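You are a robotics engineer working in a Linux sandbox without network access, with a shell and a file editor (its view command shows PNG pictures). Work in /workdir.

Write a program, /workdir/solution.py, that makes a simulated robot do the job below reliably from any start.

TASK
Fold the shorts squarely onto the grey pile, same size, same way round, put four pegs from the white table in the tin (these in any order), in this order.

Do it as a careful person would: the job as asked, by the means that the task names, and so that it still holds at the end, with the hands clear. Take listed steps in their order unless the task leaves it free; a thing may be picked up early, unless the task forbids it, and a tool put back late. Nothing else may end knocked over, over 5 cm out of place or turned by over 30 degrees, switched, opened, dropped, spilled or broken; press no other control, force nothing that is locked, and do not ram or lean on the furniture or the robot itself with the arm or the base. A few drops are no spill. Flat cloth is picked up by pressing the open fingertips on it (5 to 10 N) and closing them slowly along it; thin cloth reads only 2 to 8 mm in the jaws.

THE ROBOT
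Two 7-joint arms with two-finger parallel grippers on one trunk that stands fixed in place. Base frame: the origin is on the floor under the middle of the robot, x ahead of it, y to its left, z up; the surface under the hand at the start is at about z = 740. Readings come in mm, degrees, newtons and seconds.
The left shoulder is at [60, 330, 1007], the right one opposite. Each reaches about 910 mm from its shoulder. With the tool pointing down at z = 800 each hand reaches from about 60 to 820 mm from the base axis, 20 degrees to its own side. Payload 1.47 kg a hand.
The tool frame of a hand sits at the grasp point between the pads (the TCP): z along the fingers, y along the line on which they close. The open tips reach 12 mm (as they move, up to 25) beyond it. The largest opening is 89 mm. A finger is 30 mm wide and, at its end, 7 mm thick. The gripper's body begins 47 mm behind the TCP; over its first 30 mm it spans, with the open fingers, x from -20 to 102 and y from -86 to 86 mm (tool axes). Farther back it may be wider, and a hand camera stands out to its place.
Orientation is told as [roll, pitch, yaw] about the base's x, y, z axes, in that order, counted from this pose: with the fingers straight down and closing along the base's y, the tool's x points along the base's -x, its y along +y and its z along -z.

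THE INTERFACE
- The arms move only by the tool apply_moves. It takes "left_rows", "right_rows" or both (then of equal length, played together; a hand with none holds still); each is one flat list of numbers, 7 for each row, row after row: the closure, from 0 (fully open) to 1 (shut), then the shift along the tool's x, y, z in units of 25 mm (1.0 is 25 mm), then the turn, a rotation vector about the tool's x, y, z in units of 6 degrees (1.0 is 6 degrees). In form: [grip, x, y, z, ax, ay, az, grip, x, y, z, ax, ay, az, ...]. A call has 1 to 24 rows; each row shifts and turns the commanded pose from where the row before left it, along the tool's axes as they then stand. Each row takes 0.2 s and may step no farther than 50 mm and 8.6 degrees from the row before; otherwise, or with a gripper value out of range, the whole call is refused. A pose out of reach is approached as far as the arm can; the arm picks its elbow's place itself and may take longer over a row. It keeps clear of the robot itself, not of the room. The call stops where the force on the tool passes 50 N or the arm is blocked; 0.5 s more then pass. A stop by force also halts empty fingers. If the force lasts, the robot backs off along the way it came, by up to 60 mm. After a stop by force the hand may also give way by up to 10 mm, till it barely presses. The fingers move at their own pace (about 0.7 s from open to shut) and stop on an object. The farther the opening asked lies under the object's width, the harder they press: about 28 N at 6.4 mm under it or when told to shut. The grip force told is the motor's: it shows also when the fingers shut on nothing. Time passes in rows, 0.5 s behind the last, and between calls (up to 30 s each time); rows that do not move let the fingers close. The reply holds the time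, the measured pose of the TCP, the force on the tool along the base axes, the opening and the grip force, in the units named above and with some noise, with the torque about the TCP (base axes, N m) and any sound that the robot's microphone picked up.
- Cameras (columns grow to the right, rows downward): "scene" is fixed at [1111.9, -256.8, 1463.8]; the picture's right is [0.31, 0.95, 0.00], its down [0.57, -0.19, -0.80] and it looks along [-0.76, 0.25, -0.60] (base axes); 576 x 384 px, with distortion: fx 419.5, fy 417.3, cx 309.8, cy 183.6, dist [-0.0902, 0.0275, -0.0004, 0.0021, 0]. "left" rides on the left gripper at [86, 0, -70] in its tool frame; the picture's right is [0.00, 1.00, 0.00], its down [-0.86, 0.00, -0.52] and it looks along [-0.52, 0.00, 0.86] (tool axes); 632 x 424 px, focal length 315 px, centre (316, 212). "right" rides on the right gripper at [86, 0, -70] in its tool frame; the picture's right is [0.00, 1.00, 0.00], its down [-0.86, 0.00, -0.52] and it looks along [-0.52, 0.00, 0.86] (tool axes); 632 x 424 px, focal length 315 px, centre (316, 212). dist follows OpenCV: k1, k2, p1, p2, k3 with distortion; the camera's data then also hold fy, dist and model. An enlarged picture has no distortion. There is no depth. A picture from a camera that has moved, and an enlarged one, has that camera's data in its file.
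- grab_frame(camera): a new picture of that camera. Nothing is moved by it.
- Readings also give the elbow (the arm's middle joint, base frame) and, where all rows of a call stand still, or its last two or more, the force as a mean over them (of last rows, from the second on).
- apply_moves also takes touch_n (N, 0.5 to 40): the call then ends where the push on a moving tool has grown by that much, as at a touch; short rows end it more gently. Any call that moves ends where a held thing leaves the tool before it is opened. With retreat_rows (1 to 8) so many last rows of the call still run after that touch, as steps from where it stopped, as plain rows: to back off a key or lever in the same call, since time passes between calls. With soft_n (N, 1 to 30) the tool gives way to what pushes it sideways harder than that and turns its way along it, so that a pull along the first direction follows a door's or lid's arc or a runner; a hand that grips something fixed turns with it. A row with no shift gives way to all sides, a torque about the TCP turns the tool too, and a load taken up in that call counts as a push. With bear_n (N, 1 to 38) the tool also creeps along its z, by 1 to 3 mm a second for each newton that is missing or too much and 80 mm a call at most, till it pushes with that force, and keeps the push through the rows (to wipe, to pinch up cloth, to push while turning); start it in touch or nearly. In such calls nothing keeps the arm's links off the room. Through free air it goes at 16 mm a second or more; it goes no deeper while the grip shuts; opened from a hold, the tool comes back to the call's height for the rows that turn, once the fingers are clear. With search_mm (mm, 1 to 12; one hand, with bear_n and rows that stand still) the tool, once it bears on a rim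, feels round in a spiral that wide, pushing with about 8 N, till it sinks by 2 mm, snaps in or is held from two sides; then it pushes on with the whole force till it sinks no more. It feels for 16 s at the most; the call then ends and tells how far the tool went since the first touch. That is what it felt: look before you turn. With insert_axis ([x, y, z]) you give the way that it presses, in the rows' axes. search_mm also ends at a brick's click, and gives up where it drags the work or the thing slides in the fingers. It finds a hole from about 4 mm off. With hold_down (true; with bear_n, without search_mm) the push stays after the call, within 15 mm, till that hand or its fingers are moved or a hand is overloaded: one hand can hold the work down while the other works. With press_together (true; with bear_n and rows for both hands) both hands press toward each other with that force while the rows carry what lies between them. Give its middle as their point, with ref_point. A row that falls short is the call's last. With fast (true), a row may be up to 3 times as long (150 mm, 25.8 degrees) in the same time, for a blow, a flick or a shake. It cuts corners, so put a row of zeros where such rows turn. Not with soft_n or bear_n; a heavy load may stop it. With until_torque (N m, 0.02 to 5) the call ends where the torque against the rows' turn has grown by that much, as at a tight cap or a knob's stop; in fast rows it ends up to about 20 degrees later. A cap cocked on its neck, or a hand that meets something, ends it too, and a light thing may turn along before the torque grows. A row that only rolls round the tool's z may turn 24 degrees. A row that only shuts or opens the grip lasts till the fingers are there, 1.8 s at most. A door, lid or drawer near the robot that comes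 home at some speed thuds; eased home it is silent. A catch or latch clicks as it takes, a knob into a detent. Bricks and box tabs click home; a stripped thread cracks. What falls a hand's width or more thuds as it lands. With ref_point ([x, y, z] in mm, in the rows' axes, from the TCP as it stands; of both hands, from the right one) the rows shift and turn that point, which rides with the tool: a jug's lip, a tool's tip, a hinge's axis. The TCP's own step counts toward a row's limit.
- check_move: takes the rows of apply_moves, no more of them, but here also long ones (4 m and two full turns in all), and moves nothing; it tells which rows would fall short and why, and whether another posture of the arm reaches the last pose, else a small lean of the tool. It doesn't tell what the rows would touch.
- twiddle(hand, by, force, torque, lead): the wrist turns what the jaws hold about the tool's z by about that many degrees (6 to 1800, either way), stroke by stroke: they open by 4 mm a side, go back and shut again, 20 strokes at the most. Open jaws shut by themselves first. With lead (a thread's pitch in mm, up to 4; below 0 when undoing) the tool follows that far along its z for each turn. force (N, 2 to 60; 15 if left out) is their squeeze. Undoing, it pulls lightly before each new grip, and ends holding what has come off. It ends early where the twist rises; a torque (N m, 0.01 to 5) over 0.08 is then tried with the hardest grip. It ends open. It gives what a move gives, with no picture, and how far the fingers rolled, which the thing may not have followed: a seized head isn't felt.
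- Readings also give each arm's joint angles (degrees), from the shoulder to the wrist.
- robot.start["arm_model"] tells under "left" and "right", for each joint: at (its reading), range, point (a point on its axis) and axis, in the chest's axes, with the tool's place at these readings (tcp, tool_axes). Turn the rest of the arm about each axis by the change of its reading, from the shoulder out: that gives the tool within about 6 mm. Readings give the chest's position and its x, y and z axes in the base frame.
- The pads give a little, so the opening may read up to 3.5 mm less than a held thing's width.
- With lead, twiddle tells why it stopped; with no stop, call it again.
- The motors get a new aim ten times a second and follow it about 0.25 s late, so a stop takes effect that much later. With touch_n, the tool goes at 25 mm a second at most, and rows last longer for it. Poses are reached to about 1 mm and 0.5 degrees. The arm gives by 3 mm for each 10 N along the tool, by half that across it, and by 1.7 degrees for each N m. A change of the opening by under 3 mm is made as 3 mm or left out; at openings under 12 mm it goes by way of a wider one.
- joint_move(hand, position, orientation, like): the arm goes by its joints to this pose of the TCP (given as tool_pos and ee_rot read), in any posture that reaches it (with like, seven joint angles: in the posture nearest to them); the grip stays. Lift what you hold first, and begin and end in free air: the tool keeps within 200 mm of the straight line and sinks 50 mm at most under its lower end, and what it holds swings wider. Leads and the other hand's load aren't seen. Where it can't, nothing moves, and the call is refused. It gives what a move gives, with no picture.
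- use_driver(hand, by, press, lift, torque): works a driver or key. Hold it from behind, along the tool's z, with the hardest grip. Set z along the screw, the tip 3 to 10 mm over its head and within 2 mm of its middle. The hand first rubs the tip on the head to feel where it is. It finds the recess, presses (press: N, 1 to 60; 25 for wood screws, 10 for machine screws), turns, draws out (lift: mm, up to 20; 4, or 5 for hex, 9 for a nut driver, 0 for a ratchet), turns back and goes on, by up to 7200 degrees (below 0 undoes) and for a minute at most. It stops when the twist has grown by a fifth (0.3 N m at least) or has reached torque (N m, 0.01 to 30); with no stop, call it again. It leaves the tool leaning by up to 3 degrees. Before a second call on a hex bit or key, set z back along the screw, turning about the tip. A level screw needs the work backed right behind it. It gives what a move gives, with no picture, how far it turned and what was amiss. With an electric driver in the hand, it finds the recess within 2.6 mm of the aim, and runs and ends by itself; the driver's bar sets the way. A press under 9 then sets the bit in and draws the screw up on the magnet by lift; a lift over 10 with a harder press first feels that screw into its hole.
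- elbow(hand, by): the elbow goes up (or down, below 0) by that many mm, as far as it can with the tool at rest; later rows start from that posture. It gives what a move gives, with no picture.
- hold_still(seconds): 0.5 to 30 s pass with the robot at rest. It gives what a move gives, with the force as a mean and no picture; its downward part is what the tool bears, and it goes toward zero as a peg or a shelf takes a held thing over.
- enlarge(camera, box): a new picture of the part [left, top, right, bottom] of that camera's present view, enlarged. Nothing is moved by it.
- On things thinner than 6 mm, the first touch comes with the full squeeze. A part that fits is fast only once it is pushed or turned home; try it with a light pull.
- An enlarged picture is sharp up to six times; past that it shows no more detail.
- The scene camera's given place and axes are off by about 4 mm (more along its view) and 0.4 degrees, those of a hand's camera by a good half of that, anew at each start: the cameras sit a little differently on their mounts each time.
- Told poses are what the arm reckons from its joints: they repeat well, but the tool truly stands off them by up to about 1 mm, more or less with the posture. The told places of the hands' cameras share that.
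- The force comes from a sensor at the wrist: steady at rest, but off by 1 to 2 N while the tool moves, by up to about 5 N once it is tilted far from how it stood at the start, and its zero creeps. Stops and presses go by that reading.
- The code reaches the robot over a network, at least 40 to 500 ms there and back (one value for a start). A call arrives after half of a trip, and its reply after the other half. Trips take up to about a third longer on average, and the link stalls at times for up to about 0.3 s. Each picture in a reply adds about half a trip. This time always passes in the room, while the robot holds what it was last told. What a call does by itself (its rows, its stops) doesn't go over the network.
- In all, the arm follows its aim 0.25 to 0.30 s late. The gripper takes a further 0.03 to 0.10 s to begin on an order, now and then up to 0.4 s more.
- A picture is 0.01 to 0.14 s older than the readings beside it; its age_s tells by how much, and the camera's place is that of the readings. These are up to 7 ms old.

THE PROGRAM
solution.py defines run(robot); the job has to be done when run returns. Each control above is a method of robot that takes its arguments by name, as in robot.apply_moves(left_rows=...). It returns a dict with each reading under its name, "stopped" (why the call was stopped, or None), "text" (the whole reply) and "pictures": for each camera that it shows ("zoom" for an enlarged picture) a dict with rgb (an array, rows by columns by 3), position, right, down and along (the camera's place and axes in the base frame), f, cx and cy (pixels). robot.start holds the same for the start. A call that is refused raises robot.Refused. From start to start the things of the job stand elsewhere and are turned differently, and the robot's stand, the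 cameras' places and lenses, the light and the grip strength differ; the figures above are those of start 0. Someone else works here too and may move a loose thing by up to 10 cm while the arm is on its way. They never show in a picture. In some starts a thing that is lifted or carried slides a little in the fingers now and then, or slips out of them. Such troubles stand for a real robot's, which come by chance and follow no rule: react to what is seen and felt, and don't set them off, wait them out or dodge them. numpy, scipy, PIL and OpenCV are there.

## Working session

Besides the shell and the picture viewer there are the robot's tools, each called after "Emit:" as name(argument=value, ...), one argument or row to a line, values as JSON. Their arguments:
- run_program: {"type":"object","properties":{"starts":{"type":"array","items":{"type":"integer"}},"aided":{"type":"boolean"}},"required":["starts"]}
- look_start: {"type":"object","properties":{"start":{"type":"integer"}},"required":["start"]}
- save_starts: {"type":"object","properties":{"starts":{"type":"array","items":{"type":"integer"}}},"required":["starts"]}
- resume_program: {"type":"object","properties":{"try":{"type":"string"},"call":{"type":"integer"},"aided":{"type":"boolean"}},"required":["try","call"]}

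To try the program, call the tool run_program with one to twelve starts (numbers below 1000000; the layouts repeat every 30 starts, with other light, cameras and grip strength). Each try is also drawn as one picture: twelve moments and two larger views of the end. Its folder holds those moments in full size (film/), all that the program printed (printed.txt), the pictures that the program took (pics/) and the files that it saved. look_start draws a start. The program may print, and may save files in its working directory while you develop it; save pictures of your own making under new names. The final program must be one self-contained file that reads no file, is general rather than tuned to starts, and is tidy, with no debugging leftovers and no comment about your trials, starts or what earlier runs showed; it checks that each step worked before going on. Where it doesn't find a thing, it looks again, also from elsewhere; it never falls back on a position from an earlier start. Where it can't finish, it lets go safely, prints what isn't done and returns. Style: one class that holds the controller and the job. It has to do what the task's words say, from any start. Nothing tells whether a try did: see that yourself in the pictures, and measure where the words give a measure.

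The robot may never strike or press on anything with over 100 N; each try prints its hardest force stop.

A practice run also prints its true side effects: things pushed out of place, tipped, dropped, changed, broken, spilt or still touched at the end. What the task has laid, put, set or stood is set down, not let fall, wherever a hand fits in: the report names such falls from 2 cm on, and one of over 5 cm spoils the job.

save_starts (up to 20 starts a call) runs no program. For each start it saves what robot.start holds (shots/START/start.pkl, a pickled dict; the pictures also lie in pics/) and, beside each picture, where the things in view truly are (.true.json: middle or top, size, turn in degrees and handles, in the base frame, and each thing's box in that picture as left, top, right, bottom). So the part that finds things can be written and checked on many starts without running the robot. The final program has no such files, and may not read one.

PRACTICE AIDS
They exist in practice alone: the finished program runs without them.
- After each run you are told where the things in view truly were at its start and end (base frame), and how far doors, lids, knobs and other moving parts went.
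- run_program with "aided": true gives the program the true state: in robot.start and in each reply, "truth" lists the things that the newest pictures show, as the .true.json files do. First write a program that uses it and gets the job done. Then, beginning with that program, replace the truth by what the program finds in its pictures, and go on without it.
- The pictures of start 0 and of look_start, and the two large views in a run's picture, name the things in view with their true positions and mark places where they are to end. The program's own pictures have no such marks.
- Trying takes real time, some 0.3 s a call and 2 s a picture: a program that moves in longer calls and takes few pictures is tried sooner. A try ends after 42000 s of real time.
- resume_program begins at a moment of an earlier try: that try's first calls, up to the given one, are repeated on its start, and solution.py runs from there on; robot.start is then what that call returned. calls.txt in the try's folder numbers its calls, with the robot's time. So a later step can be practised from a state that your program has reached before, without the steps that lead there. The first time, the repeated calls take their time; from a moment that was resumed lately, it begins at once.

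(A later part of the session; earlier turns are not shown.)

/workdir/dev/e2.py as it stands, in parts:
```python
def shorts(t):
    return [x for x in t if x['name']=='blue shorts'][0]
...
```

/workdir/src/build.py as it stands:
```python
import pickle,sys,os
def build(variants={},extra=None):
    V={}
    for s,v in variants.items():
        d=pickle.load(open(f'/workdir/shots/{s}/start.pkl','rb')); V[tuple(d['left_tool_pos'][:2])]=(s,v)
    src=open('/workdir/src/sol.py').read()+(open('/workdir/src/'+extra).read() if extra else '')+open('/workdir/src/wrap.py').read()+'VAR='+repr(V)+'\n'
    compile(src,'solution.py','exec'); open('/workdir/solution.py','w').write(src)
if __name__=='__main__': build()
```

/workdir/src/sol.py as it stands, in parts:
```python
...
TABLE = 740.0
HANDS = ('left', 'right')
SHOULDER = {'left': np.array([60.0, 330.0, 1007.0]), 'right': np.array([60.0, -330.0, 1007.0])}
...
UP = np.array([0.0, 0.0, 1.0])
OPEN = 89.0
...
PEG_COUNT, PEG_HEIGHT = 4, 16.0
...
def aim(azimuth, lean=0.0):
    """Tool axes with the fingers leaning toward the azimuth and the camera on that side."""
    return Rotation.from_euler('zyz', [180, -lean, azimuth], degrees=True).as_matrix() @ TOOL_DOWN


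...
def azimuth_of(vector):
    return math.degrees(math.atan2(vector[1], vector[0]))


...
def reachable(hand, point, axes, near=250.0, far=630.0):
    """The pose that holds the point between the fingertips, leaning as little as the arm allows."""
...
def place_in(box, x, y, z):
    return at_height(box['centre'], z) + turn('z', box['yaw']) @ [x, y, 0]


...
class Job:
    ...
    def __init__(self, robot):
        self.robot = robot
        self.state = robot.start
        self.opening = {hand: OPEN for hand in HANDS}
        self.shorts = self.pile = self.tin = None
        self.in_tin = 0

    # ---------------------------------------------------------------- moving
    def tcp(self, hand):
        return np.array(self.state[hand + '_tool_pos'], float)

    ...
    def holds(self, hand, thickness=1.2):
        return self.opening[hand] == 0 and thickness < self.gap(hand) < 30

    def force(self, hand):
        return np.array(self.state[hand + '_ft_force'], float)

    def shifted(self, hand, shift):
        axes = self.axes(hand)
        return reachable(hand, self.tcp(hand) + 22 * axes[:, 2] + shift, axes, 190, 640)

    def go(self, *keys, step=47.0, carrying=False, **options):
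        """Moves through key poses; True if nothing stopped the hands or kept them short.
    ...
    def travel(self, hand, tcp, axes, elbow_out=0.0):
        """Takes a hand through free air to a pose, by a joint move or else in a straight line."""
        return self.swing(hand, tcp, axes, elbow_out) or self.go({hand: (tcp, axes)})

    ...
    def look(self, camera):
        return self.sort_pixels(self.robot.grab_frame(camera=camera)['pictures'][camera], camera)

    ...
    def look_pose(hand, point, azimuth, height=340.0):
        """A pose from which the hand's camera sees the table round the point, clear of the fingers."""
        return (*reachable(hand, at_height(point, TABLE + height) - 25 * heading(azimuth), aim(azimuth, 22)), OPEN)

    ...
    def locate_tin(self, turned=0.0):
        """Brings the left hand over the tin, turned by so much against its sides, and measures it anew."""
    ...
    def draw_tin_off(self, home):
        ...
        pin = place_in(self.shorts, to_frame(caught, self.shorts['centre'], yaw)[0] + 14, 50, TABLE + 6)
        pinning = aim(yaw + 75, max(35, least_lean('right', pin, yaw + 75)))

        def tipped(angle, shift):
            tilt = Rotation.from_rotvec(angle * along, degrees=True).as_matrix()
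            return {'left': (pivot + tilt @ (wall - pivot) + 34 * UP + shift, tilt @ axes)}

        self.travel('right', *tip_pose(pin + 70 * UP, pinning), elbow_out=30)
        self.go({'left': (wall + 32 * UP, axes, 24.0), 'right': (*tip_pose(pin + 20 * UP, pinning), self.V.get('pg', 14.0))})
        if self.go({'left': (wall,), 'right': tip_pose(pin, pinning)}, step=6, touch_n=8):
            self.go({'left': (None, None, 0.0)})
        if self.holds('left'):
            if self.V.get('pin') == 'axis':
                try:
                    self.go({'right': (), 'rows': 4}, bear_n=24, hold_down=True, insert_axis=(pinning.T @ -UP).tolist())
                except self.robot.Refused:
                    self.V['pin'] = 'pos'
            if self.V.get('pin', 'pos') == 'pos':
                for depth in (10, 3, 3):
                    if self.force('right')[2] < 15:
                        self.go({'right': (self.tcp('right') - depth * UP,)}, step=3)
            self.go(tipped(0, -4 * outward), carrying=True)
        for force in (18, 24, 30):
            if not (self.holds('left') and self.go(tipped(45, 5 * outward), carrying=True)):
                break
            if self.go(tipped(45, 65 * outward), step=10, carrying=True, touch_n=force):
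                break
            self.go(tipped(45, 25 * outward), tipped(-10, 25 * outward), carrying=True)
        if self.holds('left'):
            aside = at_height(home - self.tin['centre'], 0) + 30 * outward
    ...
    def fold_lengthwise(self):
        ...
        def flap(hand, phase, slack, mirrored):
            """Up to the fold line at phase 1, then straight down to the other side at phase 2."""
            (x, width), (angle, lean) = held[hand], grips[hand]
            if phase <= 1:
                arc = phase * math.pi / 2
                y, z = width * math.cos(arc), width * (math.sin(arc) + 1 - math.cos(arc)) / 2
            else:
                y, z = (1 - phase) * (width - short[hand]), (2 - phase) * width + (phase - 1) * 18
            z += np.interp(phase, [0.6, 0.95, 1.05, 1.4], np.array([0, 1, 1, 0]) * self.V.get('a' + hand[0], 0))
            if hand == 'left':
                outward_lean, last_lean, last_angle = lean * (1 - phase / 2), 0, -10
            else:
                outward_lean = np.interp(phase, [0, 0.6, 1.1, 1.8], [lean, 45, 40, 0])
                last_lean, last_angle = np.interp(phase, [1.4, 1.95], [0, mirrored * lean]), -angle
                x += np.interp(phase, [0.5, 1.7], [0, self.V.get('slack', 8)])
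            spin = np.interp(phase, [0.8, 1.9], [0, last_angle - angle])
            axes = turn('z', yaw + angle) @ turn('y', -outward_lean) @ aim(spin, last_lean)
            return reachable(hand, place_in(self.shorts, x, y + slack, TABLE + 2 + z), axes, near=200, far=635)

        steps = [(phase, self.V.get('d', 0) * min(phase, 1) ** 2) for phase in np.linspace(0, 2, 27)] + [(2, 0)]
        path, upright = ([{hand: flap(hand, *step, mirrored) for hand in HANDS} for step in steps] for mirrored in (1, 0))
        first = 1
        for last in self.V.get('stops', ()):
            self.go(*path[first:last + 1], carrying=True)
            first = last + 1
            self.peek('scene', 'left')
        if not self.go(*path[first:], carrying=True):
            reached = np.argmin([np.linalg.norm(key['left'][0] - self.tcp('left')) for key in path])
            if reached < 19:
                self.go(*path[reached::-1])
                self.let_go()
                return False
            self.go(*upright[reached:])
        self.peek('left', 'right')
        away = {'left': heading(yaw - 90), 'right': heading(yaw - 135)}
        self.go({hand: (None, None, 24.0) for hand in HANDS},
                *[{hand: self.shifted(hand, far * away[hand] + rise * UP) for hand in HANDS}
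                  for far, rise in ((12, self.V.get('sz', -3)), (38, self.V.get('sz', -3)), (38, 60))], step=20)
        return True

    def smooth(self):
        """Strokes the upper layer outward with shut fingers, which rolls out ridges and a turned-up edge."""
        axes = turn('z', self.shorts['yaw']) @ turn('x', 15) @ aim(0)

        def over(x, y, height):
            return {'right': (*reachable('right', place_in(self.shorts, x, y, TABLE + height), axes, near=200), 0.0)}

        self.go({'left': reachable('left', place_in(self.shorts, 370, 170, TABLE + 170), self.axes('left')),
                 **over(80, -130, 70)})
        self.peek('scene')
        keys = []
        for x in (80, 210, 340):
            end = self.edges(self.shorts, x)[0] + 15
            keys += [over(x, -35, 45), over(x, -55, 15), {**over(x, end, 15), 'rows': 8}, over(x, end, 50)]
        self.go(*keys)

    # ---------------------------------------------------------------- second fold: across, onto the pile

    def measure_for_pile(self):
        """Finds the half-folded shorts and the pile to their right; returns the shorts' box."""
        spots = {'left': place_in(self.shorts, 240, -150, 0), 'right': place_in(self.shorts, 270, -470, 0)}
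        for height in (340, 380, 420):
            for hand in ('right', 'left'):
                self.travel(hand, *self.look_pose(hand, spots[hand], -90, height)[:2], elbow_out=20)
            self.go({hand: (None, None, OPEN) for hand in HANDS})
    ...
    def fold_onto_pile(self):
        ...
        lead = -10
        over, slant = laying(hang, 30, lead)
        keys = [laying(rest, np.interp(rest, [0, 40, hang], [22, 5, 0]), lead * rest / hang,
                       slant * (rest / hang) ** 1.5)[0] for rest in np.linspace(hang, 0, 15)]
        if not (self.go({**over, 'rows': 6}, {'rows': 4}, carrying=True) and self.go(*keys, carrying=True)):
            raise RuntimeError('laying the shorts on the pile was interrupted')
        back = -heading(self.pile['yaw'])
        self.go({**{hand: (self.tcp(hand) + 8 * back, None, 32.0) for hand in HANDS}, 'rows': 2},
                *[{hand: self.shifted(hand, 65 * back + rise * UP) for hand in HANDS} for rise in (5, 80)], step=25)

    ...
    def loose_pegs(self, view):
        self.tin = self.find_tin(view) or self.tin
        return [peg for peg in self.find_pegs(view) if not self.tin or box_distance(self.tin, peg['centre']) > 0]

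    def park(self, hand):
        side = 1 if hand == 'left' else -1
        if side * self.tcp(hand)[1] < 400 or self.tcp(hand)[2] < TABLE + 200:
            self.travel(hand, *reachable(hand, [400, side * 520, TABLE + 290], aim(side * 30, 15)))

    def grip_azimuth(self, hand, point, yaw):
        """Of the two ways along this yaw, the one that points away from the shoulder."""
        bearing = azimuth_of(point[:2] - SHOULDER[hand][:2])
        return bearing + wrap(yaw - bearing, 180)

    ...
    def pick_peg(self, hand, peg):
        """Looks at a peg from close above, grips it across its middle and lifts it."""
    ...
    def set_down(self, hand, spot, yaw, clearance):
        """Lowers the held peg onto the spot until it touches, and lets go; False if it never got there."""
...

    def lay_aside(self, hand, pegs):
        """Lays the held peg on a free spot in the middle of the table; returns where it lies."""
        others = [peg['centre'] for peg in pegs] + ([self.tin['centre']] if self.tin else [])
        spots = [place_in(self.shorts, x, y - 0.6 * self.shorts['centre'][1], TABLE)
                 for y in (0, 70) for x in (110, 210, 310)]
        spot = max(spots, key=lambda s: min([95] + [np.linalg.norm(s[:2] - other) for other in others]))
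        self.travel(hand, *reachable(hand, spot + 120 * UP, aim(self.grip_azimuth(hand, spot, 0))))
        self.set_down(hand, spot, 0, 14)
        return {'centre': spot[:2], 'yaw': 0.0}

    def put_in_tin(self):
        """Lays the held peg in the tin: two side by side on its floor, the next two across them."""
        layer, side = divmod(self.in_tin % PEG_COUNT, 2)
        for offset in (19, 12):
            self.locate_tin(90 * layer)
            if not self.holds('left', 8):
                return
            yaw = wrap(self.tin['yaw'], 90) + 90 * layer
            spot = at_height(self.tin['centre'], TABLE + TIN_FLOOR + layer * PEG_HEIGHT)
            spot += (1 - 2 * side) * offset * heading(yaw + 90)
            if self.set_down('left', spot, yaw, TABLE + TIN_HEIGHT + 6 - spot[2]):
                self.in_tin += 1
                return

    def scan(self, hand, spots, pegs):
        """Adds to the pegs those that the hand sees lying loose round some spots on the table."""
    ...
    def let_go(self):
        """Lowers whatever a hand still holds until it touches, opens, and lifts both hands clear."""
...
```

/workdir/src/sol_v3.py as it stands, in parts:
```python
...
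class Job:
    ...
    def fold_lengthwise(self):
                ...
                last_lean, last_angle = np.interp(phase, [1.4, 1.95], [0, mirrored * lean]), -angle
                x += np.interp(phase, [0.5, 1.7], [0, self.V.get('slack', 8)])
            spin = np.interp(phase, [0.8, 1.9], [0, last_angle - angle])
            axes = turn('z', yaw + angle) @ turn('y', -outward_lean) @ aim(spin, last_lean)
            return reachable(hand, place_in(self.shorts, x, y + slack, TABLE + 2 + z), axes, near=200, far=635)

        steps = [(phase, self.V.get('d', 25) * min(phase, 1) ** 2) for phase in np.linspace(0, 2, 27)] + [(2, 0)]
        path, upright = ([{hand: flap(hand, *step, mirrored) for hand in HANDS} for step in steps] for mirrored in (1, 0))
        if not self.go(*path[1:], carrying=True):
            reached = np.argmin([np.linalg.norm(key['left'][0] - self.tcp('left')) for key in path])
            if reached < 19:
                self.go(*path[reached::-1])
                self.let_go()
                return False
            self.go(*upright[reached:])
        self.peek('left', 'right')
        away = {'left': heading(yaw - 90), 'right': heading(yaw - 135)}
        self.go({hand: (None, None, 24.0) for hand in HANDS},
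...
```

```bash
cd /workdir; python - <<'E'
s=open('src/sol.py').read()
old=s[s.index("            z += np.interp(phase, [0.6, 0.95"):s.index("            if hand == 'left':\n                outward_lean")]
s=s.replace(old,"""            z += np.interp(phase, [0.6, 0.9, 1.0, 1.25], [0, 1, 1, 0]) * self.V.get('a' + hand[0], {'left': 5, 'right': 22}[hand])
            y += np.interp(phase, [0.5, 1.0, 1.2, self.V.get('de', 1.7)], [0, 1, 1, 0]) * self.V.get('d' + hand[0], {'left': 0, 'right': 25}[hand])
""")
s=s.replace("self.V.get('sz', -3)","self.V.get('sz', 0)")
a=s.index("        first = 1\n"); b=s.index("            reached = np.argmin")
s=s[:a]+"        if not self.go(*path[1:], carrying=True):\n"+s[b:]
a=s.index("    def smooth(self):"); b=s.index("    # ---------------------------------------------------------------- second fold")
s=s[:a]+s[b:]
s=s.replace("""                *[{hand: self.shifted(hand, 65 * back + rise * UP) for hand in HANDS} for rise in (5, 80)], step=25)""",
"""                *[{hand: self.shifted(hand, far * back + rise * UP) for hand in HANDS}
                  for far, rise in ((30, 5), (60, self.V.get('rz', 22)), (60, 80))], step=20)""")
a=s.index("    def lay_aside(self"); b=s.index("    def put_in_tin")
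s=s[:a]+'''    def lay_aside(self, hand):
        """Lays the held peg on a free spot in the middle of the table; returns the pegs that then lie there."""
        across = -0.6 * self.shorts['centre'][1]
        pegs = self.scan(hand, [(210, across + 35)], [], 260)
        if not self.holds(hand, 8):
            return pegs
        others = [peg['centre'] for peg in pegs] + ([self.tin['centre']] if self.tin else [])
        spots = [place_in(self.shorts, x, across + y, TABLE) for y in (0, 70) for x in (110, 210, 310)]
        spot = max(spots, key=lambda s: min([90] + [np.linalg.norm(s[:2] - other) for other in others]))
        self.go({hand: reachable(hand, spot + 120 * UP, aim(self.grip_azimuth(hand, spot, 0)))}, carrying=True)
        self.set_down(hand, spot, 0, 14)
        return pegs + [{'centre': spot[:2], 'yaw': 0.0}]

'''+s[b:]
open('src/sol.py','w').write(s)
E
grep -n "def scan" -A32 src/sol.py
```

```text
756:    def scan(self, hand, spots, pegs):
757-        """Adds to the pegs those that the hand sees lying loose round some spots on the table."""
758-        for x, y in spots:
759-            spot = place_in(self.shorts, x, y, 0)
760-            azimuth = azimuth_of(spot - SHOULDER[hand]) + (45 if hand == 'left' else 0)
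761-            self.travel(hand, *self.look_pose(hand, spot, azimuth, 330)[:2])
762-            pegs += [peg for peg in self.loose_pegs(self.look(hand))
763-                     if all(np.linalg.norm(peg['centre'] - other['centre']) > 30 for other in pegs)]
764-
765-    def gather_pegs(self):
766-        """The left hand fills the tin; the right hand first passes over the pegs that only it can reach."""
767-        for attempt in range(4):
768-            pegs = []
769-            self.park('left')
770-            self.scan('right', [(120, -420), (150, -130), (480, -330)][:3 if attempt else 1], pegs)
771-            for number, peg in enumerate(pegs):
772-                left, right = (np.linalg.norm(peg['centre'] - SHOULDER[hand][:2]) for hand in HANDS)
773-                if (left > 690 or right < 210) and self.pick_peg('right', peg):
774-                    pegs[number] = self.lay_aside('right', pegs)
775-            self.park('right')
776-            self.scan('left', [(220, 300), (480, 150)][:2 if attempt else 1], pegs)
777-            for peg in pegs:
778-                if np.linalg.norm(peg['centre'] - SHOULDER['left'][:2]) < 780 and self.pick_peg('left', peg):
779-                    self.put_in_tin()
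780-                    if self.holds('left', 8):
781-                        self.lay_aside('left', pegs)
782-            self.locate_tin()
783-            if self.in_tin >= PEG_COUNT and not self.loose_pegs(self.look('left')):
784-                return
785-        raise RuntimeError(f'only {self.in_tin} of {PEG_COUNT} pegs are in the tin')
786-
787-    # ---------------------------------------------------------------- the job
788-
```

```bash
cd /workdir; python - <<'E'
s=open('src/sol.py').read()
a=s.index("    def lay_aside(self"); b=s.index("    def put_in_tin")
s=s[:a]+'''    def lay_aside(self, hand):
        """Lays the held peg on a free spot in the middle of the table, and looks for it if it is lost on the way."""
        across = -0.6 * self.shorts['centre'][1]
        others = [thing['centre'] for thing in self.pegs + [self.tin] if thing]
        spots = [place_in(self.shorts, x, across + y, TABLE) for y in (0, 70) for x in (110, 210, 310)]
        spot = max(spots, key=lambda s: min([95] + [np.linalg.norm(s[:2] - other) for other in others]))
        self.travel(hand, *reachable(hand, spot + 110 * UP, aim(self.grip_azimuth(hand, spot, 0))))
        if self.holds(hand, 8) and self.set_down(hand, spot, 0, 14):
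            self.pegs.append({'centre': spot[:2], 'yaw': 0.0})
        else:
            self.let_go()
            self.scan(hand, [(160, across - 60)])

'''+s[b:]
a=s.index("    def scan(self"); b=s.index("    # ---------------------------------------------------------------- the job")
s=s[:a]+'''    def scan(self, hand, spots):
        """Notes the pegs that the hand sees lying loose round some spots on the table."""
        for x, y in spots:
            spot = place_in(self.shorts, x, y, 0)
            azimuth = azimuth_of(spot - SHOULDER[hand]) + (45 if hand == 'left' else 0)
            self.travel(hand, *self.look_pose(hand, spot, azimuth, 330)[:2])
            self.go({hand: (None, None, OPEN)})
            self.pegs += [peg for peg in self.loose_pegs(self.look(hand))
                          if all(np.linalg.norm(peg['centre'] - other['centre']) > 30 for other in self.pegs)]

    def gather_pegs(self):
        """The left hand fills the tin; the right hand first passes over the pegs that only it can reach."""
        def distance(hand, peg):
            return np.linalg.norm(peg['centre'] - SHOULDER[hand][:2])

        for attempt in range(4):
            self.pegs = []
            self.park('left')
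            self.scan('right', [(120, -420), (150, -130), (480, -330)][:3 if attempt else 1])
            for peg in [peg for peg in self.pegs if distance('left', peg) > 690 or distance('right', peg) < 210]:
                if self.pick_peg('right', peg):
                    self.pegs = [other for other in self.pegs if other is not peg]
                    self.lay_aside('right')
            self.park('right')
            self.scan('left', [(220, 300), (480, 150)][:2 if attempt else 1])
            for peg in [peg for peg in self.pegs if distance('left', peg) < 780]:
                if self.pick_peg('left', peg):
                    self.put_in_tin()
                if self.holds('left', 8):
                    self.lay_aside('left')
            self.locate_tin()
            if self.in_tin >= PEG_COUNT and not self.loose_pegs(self.look('left')):
                return
        raise RuntimeError(f'only {self.in_tin} of {PEG_COUNT} pegs were put in the tin')

'''+s[b:]
s=s.replace("        self.in_tin = 0\n","        self.pegs, self.in_tin = [], 0\n")
a=s.index("            if self.V.get('pin') == 'axis':"); b=s.index("            self.go(tipped(0, -4 * outward)")
s=s[:a]+"""            for depth in (10, 3, 3):
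                if self.force('right')[2] < 15:
                    self.go({'right': (self.tcp('right') - depth * UP,)}, step=3)
"""+s[b:]
s=s.replace("self.V.get('pg', 14.0)","14.0")
open('src/sol.py','w').write(s)
E
cat > tmp/b.py <<'E'
import sys; sys.path.insert(0,'/workdir/src')
from build import build
V={62:dict(),123:dict(),29:dict(),22:dict(),14:dict(),20:dict(),
2:dict(dr=40,ar=15),33:dict(dr=40,ar=15),27:dict(dr=40,ar=15),92:dict(dr=25,dl=10,al=0),93:dict(dr=25,dl=10,al=0),4:dict(dr=25,dl=10,al=0)}
build(V); print(list(V))
E
python tmp/b.py; python src/fake.py 2 14 20| tail -8
```

```text
[62, 123, 29, 22, 14, 20, 2, 33, 27, 92, 93, 4]
misfit [-2. -5.  3.  2.]
== 2 [275.  70.] t=192 in tin 4
misfit [-1. -4.  1. -0.]
== 14 [225.  70.] t=244 in tin 4
misfit [-1. -5.  3.  1.]
== 20 [225. 120.] t=224 in tin 4
```

Emit:
run_program(
  starts=[62,123,29,22,14,20,2,33,27,92,93,4],
  aided=true,
)

```text
start 62: the program ran to its end; ended at 221 s after 116 calls; force stops 0; side effects: none; picture: runs/017_start62/film.png
truly, at the start (base frame, mm): blue shorts middle [513.0, 70.0, 742.0], its own corners (two of the hem, then the upper outer ends) [[275.0, 388.0, 745.0], [275.0, -247.0, 746.0], [755.0, -129.0, 746.0], [754.0, 265.0, 750.0]], the middle of its top edge [755.0, 70.0, 742.0], 100% lying open; peg middle [294.0, 421.0, 748.0], turned 174.0 degrees; peg tin top [583.0, 462.0, 744.0], turned -173.0 degrees; peg middle [314.0, -371.0, 748.0], turned -177.0 degrees; peg middle [302.0, -287.0, 748.0], turned -1.0 degrees; peg middle [454.0, 421.0, 748.0], turned 144.0 degrees; tin middle [583.0, 462.0, 762.0], turned -173.0 degrees
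truly, at the end (base frame, mm): blue shorts middle [519.0, -380.0, 783.0], its own corners (two of the hem, then the upper outer ends) [[555.0, -512.0, 773.0], [608.0, -530.0, 753.0], [655.0, -475.0, 775.0], [649.0, -448.0, 801.0]], the middle of its top edge [680.0, -278.0, 776.0], 30% lying open; peg middle [585.0, 445.0, 752.0], turned -173.0 degrees; peg tin top [583.0, 462.0, 744.0], turned -173.0 degrees; peg middle [582.0, 483.0, 752.0], turned 8.0 degrees; peg middle [563.0, 461.0, 768.0], turned -83.0 degrees; peg middle [601.0, 467.0, 768.0], turned -83.0 degrees; tin middle [583.0, 462.0, 762.0], turned -173.0 degrees; folded grey shorts middle [531.0, -388.0, 764.0], turned -95.0 degrees; folded grey shorts middle [537.0, -383.0, 748.0], turned -98.0 degrees
truly, parts that move: kitchen scale tare button slides from 0 (shut) to 2 (open) mm: -0 at the start, -0 to -0 on the way, -0 at the end; kettle switch turns from 0 (shut) to 14 (open) degrees: -0 at the start, -0 to -0 on the way, -0 at the end
misfit [ -1. -16.   3.   3.]

start 123: the program ran to its end; ended at 244 s after 113 calls; force stops 0; side effects: none; picture: runs/017_start123/film.png
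truly, at the start (base frame, mm): blue shorts middle [513.0, 120.0, 742.0], its own corners (two of the hem, then the upper outer ends) [[275.0, 438.0, 745.0], [275.0, -197.0, 746.0], [755.0, -78.0, 746.0], [754.0, 315.0, 750.0]], the middle of its top edge [755.0, 120.0, 742.0], 100% lying open; peg middle [318.0, -242.0, 748.0], turned 10.0 degrees; peg tin top [678.0, 527.0, 744.0], turned 179.0 degrees; peg middle [273.0, -476.0, 748.0], turned 142.0 degrees; peg middle [398.0, 469.0, 748.0], turned -155.0 degrees; peg middle [280.0, 513.0, 748.0], turned -78.0 degrees; folded grey shorts middle [516.0, -345.0, 765.0], turned -89.0 degrees; folded grey shorts middle [522.0, -339.0, 749.0], turned -91.0 degrees
truly, at the end (base frame, mm): blue shorts middle [526.0, -330.0, 782.0], its own corners (two of the hem, then the upper outer ends) [[569.0, -501.0, 772.0], [604.0, -493.0, 756.0], [667.0, -414.0, 772.0], [666.0, -395.0, 803.0]], the middle of its top edge [688.0, -218.0, 781.0], 31% lying open; peg middle [679.0, 509.0, 752.0], turned -180.0 degrees; peg tin top [678.0, 527.0, 744.0], turned 179.0 degrees; peg middle [681.0, 545.0, 752.0], turned 0.0 degrees; peg middle [659.0, 528.0, 768.0], turned -90.0 degrees; peg middle [697.0, 526.0, 768.0], turned -90.0 degrees; tin middle [678.0, 527.0, 762.0], turned 179.0 degrees; folded grey shorts middle [534.0, -338.0, 764.0], turned -96.0 degrees; folded grey shorts middle [540.0, -332.0, 748.0], turned -99.0 degrees
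truly, parts that move: kitchen scale tare button slides from 0 (shut) to 2 (open) mm: -0 at the start, -0 to -0 on the way, -0 at the end
misfit [-2. -7.  8. -3.]

start 29: the program ran to its end; ended at 282 s after 145 calls; force stops 0; side effects: none; picture: runs/017_start29/film.png
truly, at the start (base frame, mm): blue shorts middle [563.0, 70.0, 742.0], its own corners (two of the hem, then the upper outer ends) [[326.0, 388.0, 744.0], [325.0, -248.0, 745.0], [805.0, -129.0, 746.0], [804.0, 265.0, 750.0]], the middle of its top edge [805.0, 70.0, 742.0], 100% lying open; peg middle [373.0, -439.0, 748.0], turned -69.0 degrees; peg tin top [560.0, 427.0, 744.0], turned -90.0 degrees; peg middle [455.0, 430.0, 748.0], turned 82.0 degrees; peg middle [424.0, -278.0, 748.0], turned 162.0 degrees; peg middle [408.0, 423.0, 748.0], turned 89.0 degrees; tin middle [560.0, 427.0, 763.0], turned -90.0 degrees; folded grey shorts middle [634.0, -388.0, 764.0], turned -88.0 degrees; folded grey shorts middle [640.0, -382.0, 748.0], turned -90.0 degrees
truly, at the end (base frame, mm): blue shorts middle [620.0, -373.0, 781.0], its own corners (two of the hem, then the upper outer ends) [[679.0, -542.0, 776.0], [724.0, -526.0, 766.0], [773.0, -428.0, 774.0], [769.0, -423.0, 791.0]], the middle of its top edge [763.0, -236.0, 790.0], 31% lying open; peg middle [561.0, 474.0, 752.0], turned 0.0 degrees; peg tin top [560.0, 453.0, 744.0], turned -90.0 degrees; peg middle [560.0, 436.0, 752.0], turned -180.0 degrees; peg middle [538.0, 453.0, 768.0], turned 90.0 degrees; peg middle [576.0, 455.0, 768.0], turned 90.0 degrees; tin middle [560.0, 453.0, 762.0], turned -90.0 degrees; folded grey shorts middle [634.0, -388.0, 764.0], turned -88.0 degrees; folded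 grey shorts middle [640.0, -382.0, 748.0], turned -90.0 degrees
truly, parts that move: kettle switch turns from 0 (shut) to 14 (open) degrees: -0 at the start, -0 to -0 on the way, -0 at the end
misfit [ 5. -7.  1.  4.]

start 22: the program ran to its end; ended at 256 s after 159 calls; force stops 0; side effects: none; picture: runs/017_start22/film.png
truly, at the start (base frame, mm): blue shorts middle [563.0, 170.0, 742.0], its own corners (two of the hem, then the upper outer ends) [[325.0, 488.0, 745.0], [325.0, -147.0, 745.0], [805.0, -28.0, 746.0], [804.0, 365.0, 750.0]], the middle of its top edge [805.0, 170.0, 742.0], 100% lying open; peg middle [386.0, 533.0, 748.0], turned -57.0 degrees; peg tin top [560.0, 527.0, 744.0], turned -90.0 degrees; peg middle [350.0, -189.0, 748.0], turned -11.0 degrees; peg middle [325.0, 580.0, 748.0], turned 84.0 degrees; peg middle [392.0, -308.0, 748.0], turned 152.0 degrees
truly, at the end (base frame, mm): blue shorts middle [605.0, -286.0, 782.0], its own corners (two of the hem, then the upper outer ends) [[676.0, -424.0, 776.0], [700.0, -426.0, 782.0], [751.0, -350.0, 773.0], [735.0, -369.0, 791.0]], the middle of its top edge [755.0, -177.0, 799.0], 29% lying open; peg middle [581.0, 555.0, 768.0], turned -90.0 degrees; peg tin top [561.0, 555.0, 744.0], turned -90.0 degrees; peg middle [562.0, 575.0, 752.0], turned 0.0 degrees; peg middle [563.0, 537.0, 752.0], turned 0.0 degrees; peg middle [543.0, 555.0, 768.0], turned 90.0 degrees; tin middle [561.0, 555.0, 762.0], turned -90.0 degrees; folded grey shorts middle [618.0, -296.0, 764.0], turned -87.0 degrees; folded grey shorts middle [624.0, -289.0, 748.0], turned -90.0 degrees
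truly, parts that move: kitchen scale tare button slides from 0 (shut) to 2 (open) mm: -0 at the start, -0 to -0 on the way, -0 at the end
misfit [  3. -20.  11.   1.]

start 14: the program ran to its end; ended at 260 s after 147 calls; force stops 0; side effects: none; picture: runs/017_start14/film.png
truly, at the start (base frame, mm): blue shorts middle [463.0, 70.0, 742.0], its own corners (two of the hem, then the upper outer ends) [[225.0, 388.0, 745.0], [225.0, -248.0, 745.0], [705.0, -128.0, 746.0], [704.0, 265.0, 750.0]], the middle of its top edge [705.0, 70.0, 742.0], 100% lying open; peg middle [247.0, -280.0, 748.0], turned -13.0 degrees; peg tin top [460.0, 427.0, 744.0], turned -90.0 degrees; peg middle [211.0, 457.0, 748.0], turned 98.0 degrees; peg middle [239.0, -461.0, 748.0], turned 45.0 degrees; peg middle [293.0, 405.0, 748.0], turned -178.0 degrees; tin middle [460.0, 427.0, 763.0], turned -90.0 degrees
truly, at the end (base frame, mm): blue shorts middle [465.0, -392.0, 782.0], its own corners (two of the hem, then the upper outer ends) [[518.0, -560.0, 773.0], [552.0, -560.0, 768.0], [613.0, -454.0, 775.0], [611.0, -449.0, 792.0]], the middle of its top edge [614.0, -259.0, 782.0], 31% lying open; peg middle [462.0, 498.0, 752.0], turned 9.0 degrees; peg tin top [462.0, 455.0, 744.0], turned -90.0 degrees; peg middle [464.0, 437.0, 752.0], turned 0.0 degrees; peg middle [442.0, 458.0, 768.0], turned 89.0 degrees; peg middle [478.0, 462.0, 768.0], turned -90.0 degrees; tin middle [462.0, 455.0, 762.0], turned -90.0 degrees; folded grey shorts middle [477.0, -402.0, 764.0], turned -88.0 degrees; folded grey shorts middle [482.0, -395.0, 748.0], turned -91.0 degrees
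misfit [ 1. -7.  2.  2.]

start 20: the program ran to its end; ended at 320 s after 202 calls; force stops 1, the hardest at 50 N; side effects: airer peg on the floor; picture: runs/017_start20/film.png
truly, at the start (base frame, mm): blue shorts middle [463.0, 120.0, 742.0], its own corners (two of the hem, then the upper outer ends) [[225.0, 438.0, 745.0], [225.0, -198.0, 745.0], [705.0, -78.0, 746.0], [704.0, 315.0, 750.0]], the middle of its top edge [705.0, 120.0, 742.0], 100% lying open; peg middle [283.0, -221.0, 748.0], turned -6.0 degrees; peg tin top [460.0, 477.0, 744.0], turned -90.0 degrees; peg middle [230.0, -339.0, 748.0], turned 68.0 degrees; peg middle [296.0, 515.0, 748.0], turned 141.0 degrees; peg middle [200.0, 317.0, 748.0], turned 75.0 degrees; tin middle [460.0, 477.0, 763.0], turned -90.0 degrees; folded grey shorts middle [492.0, -350.0, 764.0], turned -87.0 degrees; folded grey shorts middle [497.0, -344.0, 748.0], turned -90.0 degrees
truly, at the end (base frame, mm): blue shorts middle [465.0, -330.0, 783.0], its own corners (two of the hem, then the upper outer ends) [[524.0, -459.0, 774.0], [587.0, -471.0, 775.0], [618.0, -358.0, 776.0], [595.0, -391.0, 796.0]], the middle of its top edge [584.0, -196.0, 798.0], 30% lying open; peg middle [459.0, 492.0, 752.0], turned 0.0 degrees; peg tin top [457.0, 509.0, 744.0], turned -90.0 degrees; peg middle [459.0, 530.0, 752.0], turned 0.0 degrees; peg middle [437.0, 508.0, 768.0], turned -90.0 degrees; tin middle [457.0, 509.0, 762.0], turned -90.0 degrees; folded grey shorts middle [492.0, -350.0, 764.0], turned -87.0 degrees; folded grey shorts middle [497.0, -344.0, 748.0], turned -90.0 degrees
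truly, parts that move: kitchen scale tare button slides from 0 (shut) to 2 (open) mm: -0 at the start, -0 to -0 on the way, -0 at the end
misfit [ 17. -28. -15.   5.]
Not done: only 3 of 4 pegs were put in the tin

start 2: the program ran to its end; ended at 203 s after 116 calls; force stops 0; side effects: none; picture: runs/017_start2/film.png
truly, at the start (base frame, mm): blue shorts middle [513.0, 70.0, 742.0], its own corners (two of the hem, then the upper outer ends) [[275.0, 388.0, 745.0], [275.0, -247.0, 746.0], [755.0, -129.0, 746.0], [754.0, 265.0, 750.0]], the middle of its top edge [755.0, 70.0, 742.0], 100% lying open; peg middle [294.0, 421.0, 748.0], turned 174.0 degrees; peg tin top [583.0, 462.0, 744.0], turned -173.0 degrees; peg middle [314.0, -371.0, 748.0], turned -177.0 degrees; peg middle [302.0, -287.0, 748.0], turned -1.0 degrees; peg middle [454.0, 421.0, 748.0], turned 144.0 degrees; tin middle [583.0, 462.0, 762.0], turned -173.0 degrees; folded grey shorts middle [516.0, -395.0, 765.0], turned -89.0 degrees; folded grey shorts middle [522.0, -389.0, 749.0], turned -91.0 degrees
truly, at the end (base frame, mm): blue shorts middle [517.0, -380.0, 782.0], its own corners (two of the hem, then the upper outer ends) [[554.0, -548.0, 773.0], [595.0, -551.0, 753.0], [665.0, -450.0, 775.0], [665.0, -441.0, 794.0]], the middle of its top edge [675.0, -255.0, 784.0], 31% lying open; peg middle [586.0, 445.0, 752.0], turned -173.0 degrees; peg tin top [583.0, 462.0, 744.0], turned -173.0 degrees; peg middle [581.0, 483.0, 752.0], turned 7.0 degrees; peg middle [563.0, 461.0, 768.0], turned -84.0 degrees; peg middle [601.0, 467.0, 768.0], turned -83.0 degrees; tin middle [583.0, 462.0, 762.0], turned -173.0 degrees; folded grey shorts middle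 [527.0, -391.0, 764.0], turned -93.0 degrees; folded grey shorts middle [533.0, -385.0, 748.0], turned -96.0 degrees
misfit [ 2. -5.  7.  1.]

start 33: the program ran to its end; ended at 261 s after 147 calls; force stops 0; side effects: none; picture: runs/017_start33/film.png
truly, at the start (base frame, mm): blue shorts middle [513.0, 120.0, 742.0], its own corners (two of the hem, then the upper outer ends) [[275.0, 438.0, 745.0], [275.0, -197.0, 746.0], [755.0, -79.0, 746.0], [754.0, 315.0, 750.0]], the middle of its top edge [755.0, 120.0, 742.0], 100% lying open; peg middle [318.0, -242.0, 748.0], turned 10.0 degrees; peg tin top [678.0, 527.0, 744.0], turned 179.0 degrees; peg middle [273.0, -476.0, 748.0], turned 142.0 degrees; peg middle [398.0, 469.0, 748.0], turned -155.0 degrees; peg middle [281.0, 513.0, 748.0], turned -78.0 degrees; tin middle [678.0, 527.0, 762.0], turned 179.0 degrees; folded grey shorts middle [516.0, -345.0, 765.0], turned -89.0 degrees; folded grey shorts middle [522.0, -339.0, 749.0], turned -91.0 degrees
truly, at the end (base frame, mm): blue shorts middle [517.0, -331.0, 782.0], its own corners (two of the hem, then the upper outer ends) [[554.0, -478.0, 774.0], [590.0, -478.0, 788.0], [661.0, -402.0, 772.0], [640.0, -428.0, 796.0]], the middle of its top edge [678.0, -237.0, 799.0], 30% lying open; peg middle [676.0, 507.0, 752.0], turned 180.0 degrees; peg tin top [677.0, 527.0, 744.0], turned 179.0 degrees; peg middle [674.0, 543.0, 752.0], turned 0.0 degrees; peg middle [659.0, 529.0, 768.0], turned -90.0 degrees; peg middle [691.0, 527.0, 768.0], turned -90.0 degrees; tin middle [677.0, 527.0, 762.0], turned 179.0 degrees; folded grey shorts middle [528.0, -342.0, 764.0], turned -93.0 degrees; folded grey shorts middle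 [534.0, -336.0, 748.0], turned -96.0 degrees
truly, parts that move: kitchen scale tare button slides from 0 (shut) to 2 (open) mm: -0 at the start, -0 to -0 on the way, -0 at the end; kettle lid turns from 0 (shut) to 82 (open) degrees: -0 at the start, -0 to -0 on the way, -0 at the end
misfit [  2. -20.  10.  -2.]

start 27: the program ran to its end; ended at 215 s after 123 calls; force stops 0; side effects: none; picture: runs/017_start27/film.png
truly, at the start (base frame, mm): blue shorts middle [463.0, 170.0, 742.0], its own corners (two of the hem, then the upper outer ends) [[225.0, 488.0, 743.0], [226.0, -148.0, 744.0], [705.0, -29.0, 745.0], [704.0, 366.0, 749.0]], the middle of its top edge [705.0, 170.0, 742.0], 100% lying open; peg middle [248.0, -421.0, 748.0], turned -104.0 degrees; peg tin top [534.0, 558.0, 744.0], turned 92.0 degrees; peg middle [229.0, -214.0, 748.0], turned 75.0 degrees; peg middle [371.0, 526.0, 748.0], turned 158.0 degrees; peg middle [236.0, 530.0, 748.0], turned 41.0 degrees; tin middle [534.0, 558.0, 762.0], turned 92.0 degrees; folded grey shorts middle [466.0, -296.0, 765.0], turned -89.0 degrees; folded grey shorts middle [472.0, -289.0, 749.0], turned -91.0 degrees
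truly, at the end (base frame, mm): blue shorts middle [444.0, -285.0, 782.0], its own corners (two of the hem, then the upper outer ends) [[512.0, -437.0, 775.0], [546.0, -412.0, 780.0], [598.0, -280.0, 760.0], [559.0, -389.0, 795.0]], the middle of its top edge [578.0, -193.0, 790.0], 32% lying open; peg middle [535.0, 539.0, 752.0], turned 2.0 degrees; peg tin top [534.0, 559.0, 744.0], turned 92.0 degrees; peg middle [535.0, 576.0, 752.0], turned 2.0 degrees; peg middle [516.0, 557.0, 768.0], turned 92.0 degrees; peg middle [554.0, 557.0, 768.0], turned -88.0 degrees; tin middle [534.0, 559.0, 762.0], turned 92.0 degrees; folded grey shorts middle [460.0, -300.0, 764.0], turned -86.0 degrees; folded grey shorts middle [465.0, -294.0, 748.0], turned -88.0 degrees
truly, parts that move: kitchen scale tare button slides from 0 (shut) to 2 (open) mm: -0 at the start, -0 to -0 on the way, -0 at the end; kettle switch turns from 0 (shut) to 14 (open) degrees: -0 at the start, -0 to -0 on the way, -0 at the end
misfit [17. -4.  7.  4.]

start 92: the program ran to its end; ended at 218 s after 116 calls; force stops 0; side effects: none; picture: runs/017_start92/film.png
truly, at the start (base frame, mm): blue shorts middle [513.0, 70.0, 742.0], its own corners (two of the hem, then the upper outer ends) [[275.0, 388.0, 745.0], [275.0, -248.0, 746.0], [755.0, -129.0, 746.0], [754.0, 265.0, 750.0]], the middle of its top edge [755.0, 70.0, 742.0], 100% lying open; peg middle [294.0, 421.0, 748.0], turned 174.0 degrees; peg tin top [583.0, 462.0, 744.0], turned -173.0 degrees; peg middle [314.0, -371.0, 748.0], turned -177.0 degrees; peg middle [302.0, -287.0, 748.0], turned -1.0 degrees; peg middle [454.0, 421.0, 748.0], turned 144.0 degrees; tin middle [583.0, 462.0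, 762.0], turned -173.0 degrees; folded grey shorts middle [516.0, -395.0, 765.0], turned -89.0 degrees; folded grey shorts middle [522.0, -389.0, 749.0], turned -91.0 degrees
truly, at the end (base frame, mm): blue shorts middle [509.0, -377.0, 783.0], its own corners (two of the hem, then the upper outer ends) [[548.0, -520.0, 773.0], [594.0, -541.0, 756.0], [651.0, -440.0, 775.0], [638.0, -439.0, 806.0]], the middle of its top edge [651.0, -251.0, 789.0], 29% lying open; peg middle [586.0, 441.0, 752.0], turned -173.0 degrees; peg tin top [583.0, 462.0, 744.0], turned -173.0 degrees; peg middle [582.0, 479.0, 752.0], turned 7.0 degrees; peg middle [565.0, 458.0, 768.0], turned -83.0 degrees; peg middle [603.0, 460.0, 768.0], turned -83.0 degrees; tin middle [583.0, 462.0, 762.0], turned -173.0 degrees; folded grey shorts middle [532.0, -389.0, 764.0], turned -95.0 degrees; folded grey shorts middle [538.0, -384.0, 748.0], turned -98.0 degrees
misfit [ 19.  -8. -11.   1.]

start 93: the program ran to its end; ended at 267 s after 148 calls; force stops 0; side effects: none; picture: runs/017_start93/film.png
truly, at the start (base frame, mm): blue shorts middle [513.0, 120.0, 742.0], its own corners (two of the hem, then the upper outer ends) [[275.0, 438.0, 745.0], [275.0, -197.0, 746.0], [755.0, -79.0, 746.0], [754.0, 315.0, 750.0]], the middle of its top edge [755.0, 120.0, 742.0], 100% lying open; peg middle [318.0, -242.0, 748.0], turned 10.0 degrees; peg tin top [678.0, 527.0, 744.0], turned 179.0 degrees; peg middle [273.0, -476.0, 748.0], turned 142.0 degrees; peg middle [398.0, 469.0, 748.0], turned -155.0 degrees; peg middle [281.0, 513.0, 748.0], turned -78.0 degrees; folded grey shorts middle [516.0, -345.0, 765.0], turned -89.0 degrees; tin middle [678.0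, 527.0, 762.0], turned 179.0 degrees; folded grey shorts middle [522.0, -339.0, 749.0], turned -91.0 degrees
truly, at the end (base frame, mm): blue shorts middle [523.0, -329.0, 782.0], its own corners (two of the hem, then the upper outer ends) [[562.0, -496.0, 773.0], [594.0, -496.0, 772.0], [666.0, -409.0, 774.0], [665.0, -393.0, 798.0]], the middle of its top edge [683.0, -211.0, 779.0], 30% lying open; peg middle [681.0, 505.0, 752.0], turned -180.0 degrees; peg tin top [678.0, 527.0, 744.0], turned 179.0 degrees; peg middle [680.0, 543.0, 752.0], turned -1.0 degrees; peg middle [700.0, 527.0, 768.0], turned 90.0 degrees; peg middle [662.0, 528.0, 768.0], turned -90.0 degrees; tin middle [678.0, 527.0, 762.0], turned 179.0 degrees; folded grey shorts middle [534.0, -338.0, 764.0], turned -96.0 degrees; folded grey shorts middle [540.0, -333.0, 748.0], turned -99.0 degrees
truly, parts that move: kitchen scale tare button slides from 0 (shut) to 2 (open) mm: -0 at the start, -0 to -0 on the way, -0 at the end; kettle lid turns from 0 (shut) to 82 (open) degrees: -0 at the start, -0 to -0 on the way, -0 at the end
misfit [ -3. -10.   4.  -2.]

start 4: the program ran to its end; ended at 208 s after 120 calls; force stops 0; side effects: none; picture: runs/017_start4/film.png
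truly, at the start (base frame, mm): blue shorts middle [563.0, 120.0, 742.0], its own corners (two of the hem, then the upper outer ends) [[326.0, 438.0, 744.0], [325.0, -198.0, 745.0], [805.0, -79.0, 746.0], [804.0, 315.0, 750.0]], the middle of its top edge [805.0, 120.0, 742.0], 100% lying open; peg middle [339.0, -300.0, 748.0], turned 167.0 degrees; peg tin top [560.0, 477.0, 744.0], turned -90.0 degrees; peg middle [299.0, -194.0, 748.0], turned 78.0 degrees; peg middle [354.0, 541.0, 748.0], turned -54.0 degrees; peg middle [435.0, 471.0, 748.0], turned 104.0 degrees; tin middle [560.0, 477.0, 763.0], turned -90.0 degrees; folded grey shorts middle [568.0, -356.0, 764.0], turned -88.0 degrees; folded grey shorts middle [574.0, -349.0, 748.0], turned -90.0 degrees
truly, at the end (base frame, mm): blue shorts middle [564.0, -348.0, 782.0], its own corners (two of the hem, then the upper outer ends) [[611.0, -482.0, 773.0], [653.0, -500.0, 758.0], [719.0, -408.0, 769.0], [704.0, -400.0, 802.0]], the middle of its top edge [713.0, -215.0, 788.0], 31% lying open; peg middle [563.0, 528.0, 752.0], turned -180.0 degrees; peg tin top [562.0, 507.0, 744.0], turned -90.0 degrees; peg middle [564.0, 489.0, 752.0], turned 180.0 degrees; peg middle [542.0, 510.0, 768.0], turned 91.0 degrees; peg middle [581.0, 509.0, 768.0], turned 90.0 degrees; tin middle [562.0, 507.0, 762.0], turned -90.0 degrees; folded grey shorts middle [568.0, -356.0, 764.0], turned -88.0 degrees; folded grey shorts middle [574.0, -349.0, 748.0], turned -90.0 degrees
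truly, parts that move: kitchen scale tare button slides from 0 (shut) to 2 (open) mm: -0 at the start, -0 to -0 on the way, -0 at the end
misfit [-4. -9. 16.  2.]
```

```bash
cd /workdir; cat > tmp/v.sh <<'E'
cd /workdir; python dev/show.py $1 'o:measure_for_pile_left#0' rel=1 box=-40,530,-380,60 h=330 asp=0.77 z=752 cols=6; cp tmp/a.png tmp/a1.png; python dev/show.py $1 'o:misfit' rel=1 box=70,500,-690,-260 h=381 asp=1 z=778 cols=4; python -c "
import cv2,numpy as np
cv2.imwrite('/workdir/tmp/a.png',np.vstack([cv2.imread('/workdir/tmp/a1.png'),cv2.imread('/workdir/tmp/a.png')]))"; python tmp/g.py $1
E
bash tmp/v.sh 017
```

```text
2 {dr: 40, ar: 15} n 1 ang 75, 38,  R [ 24 -22] 6.3 L [-94   3] 3.1 | hem up-low [20  9] waist [-9 -3] low moved [ 2 -1] [-1  2]
4 {dr: 25, dl: 10, al: 0} n 1 ang 85, 36,  R [ 20 -18] 6.4 L [-89   3] 5.6 | hem up-low [ 9 23] waist [-13   9] low moved [-1 -5] [-3 12]
14 {} n 1 ang 85, 38,  R [ 19 -18] 3.6 L [-91  -2] 3.1 | hem up-low [33  8] waist [-15  -2] low moved [-1 -3] [0 1]
20 {} n 1 ang 95, 40,  R [16 -9] 2.5 L [-92   2] 3.2 | hem up-low [16 29] waist [-12 -21] low moved [-14 -17] [-13  -4]
22 {} n 1 ang 85, 44,  R [ 23 -16] 4.0 L [-92   0] 3.3 | hem up-low [  7 -11] waist [-12 -19] low moved [-28 -22] [-29  -6]
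27 {dr: 40, ar: 15} n 1 ang 95, 44,  R [ 19 -16] 2.3 L [-91   2] 4.1 | hem up-low [-2 13] waist [-43 -84] low moved [ -9 -29] [-30  -5]
29 {} n 1 ang 65, 40,  R [ 22 -20] 2.8 L [-93  -1] 3.2 | hem up-low [26 -6] waist [-12  -7] low moved [1 1] [1 3]
33 {dr: 40, ar: 15} n 1 ang 85, 34,  R [ 26 -20] 4.8 L [-93  10] 2.4 | hem up-low [21 12] waist [-14 -30] low moved [  4 -19] [-13   3]
62 {} n 1 ang 75, 36,  R [ 19 -20] 2.6 L [-92   7] 5.1 | hem up-low [17 32] waist [-15  22] low moved [ 2 -2] [-1  3]
92 {dr: 25, dl: 10, al: 0} n 1 ang 75, 36,  R [ 23 -26] 3.7 L [-90  -1] 3.2 | hem up-low [17 24] waist [-11 -12] low moved [6 0] [-1  3]
93 {dr: 25, dl: 10, al: 0} n 1 ang 85, 38,  R [ 25 -20] 2.7 L [-92   9] 4.8 | hem up-low [24  2] waist [-8  7] low moved [1 0] [-2  6]
123 {} n 1 ang 85, 38,  R [ 18 -19] 4.8 L [-91   7] 4.8 | hem up-low [18 -5] waist [-8 12] low moved [1 1] [-2  5]
```

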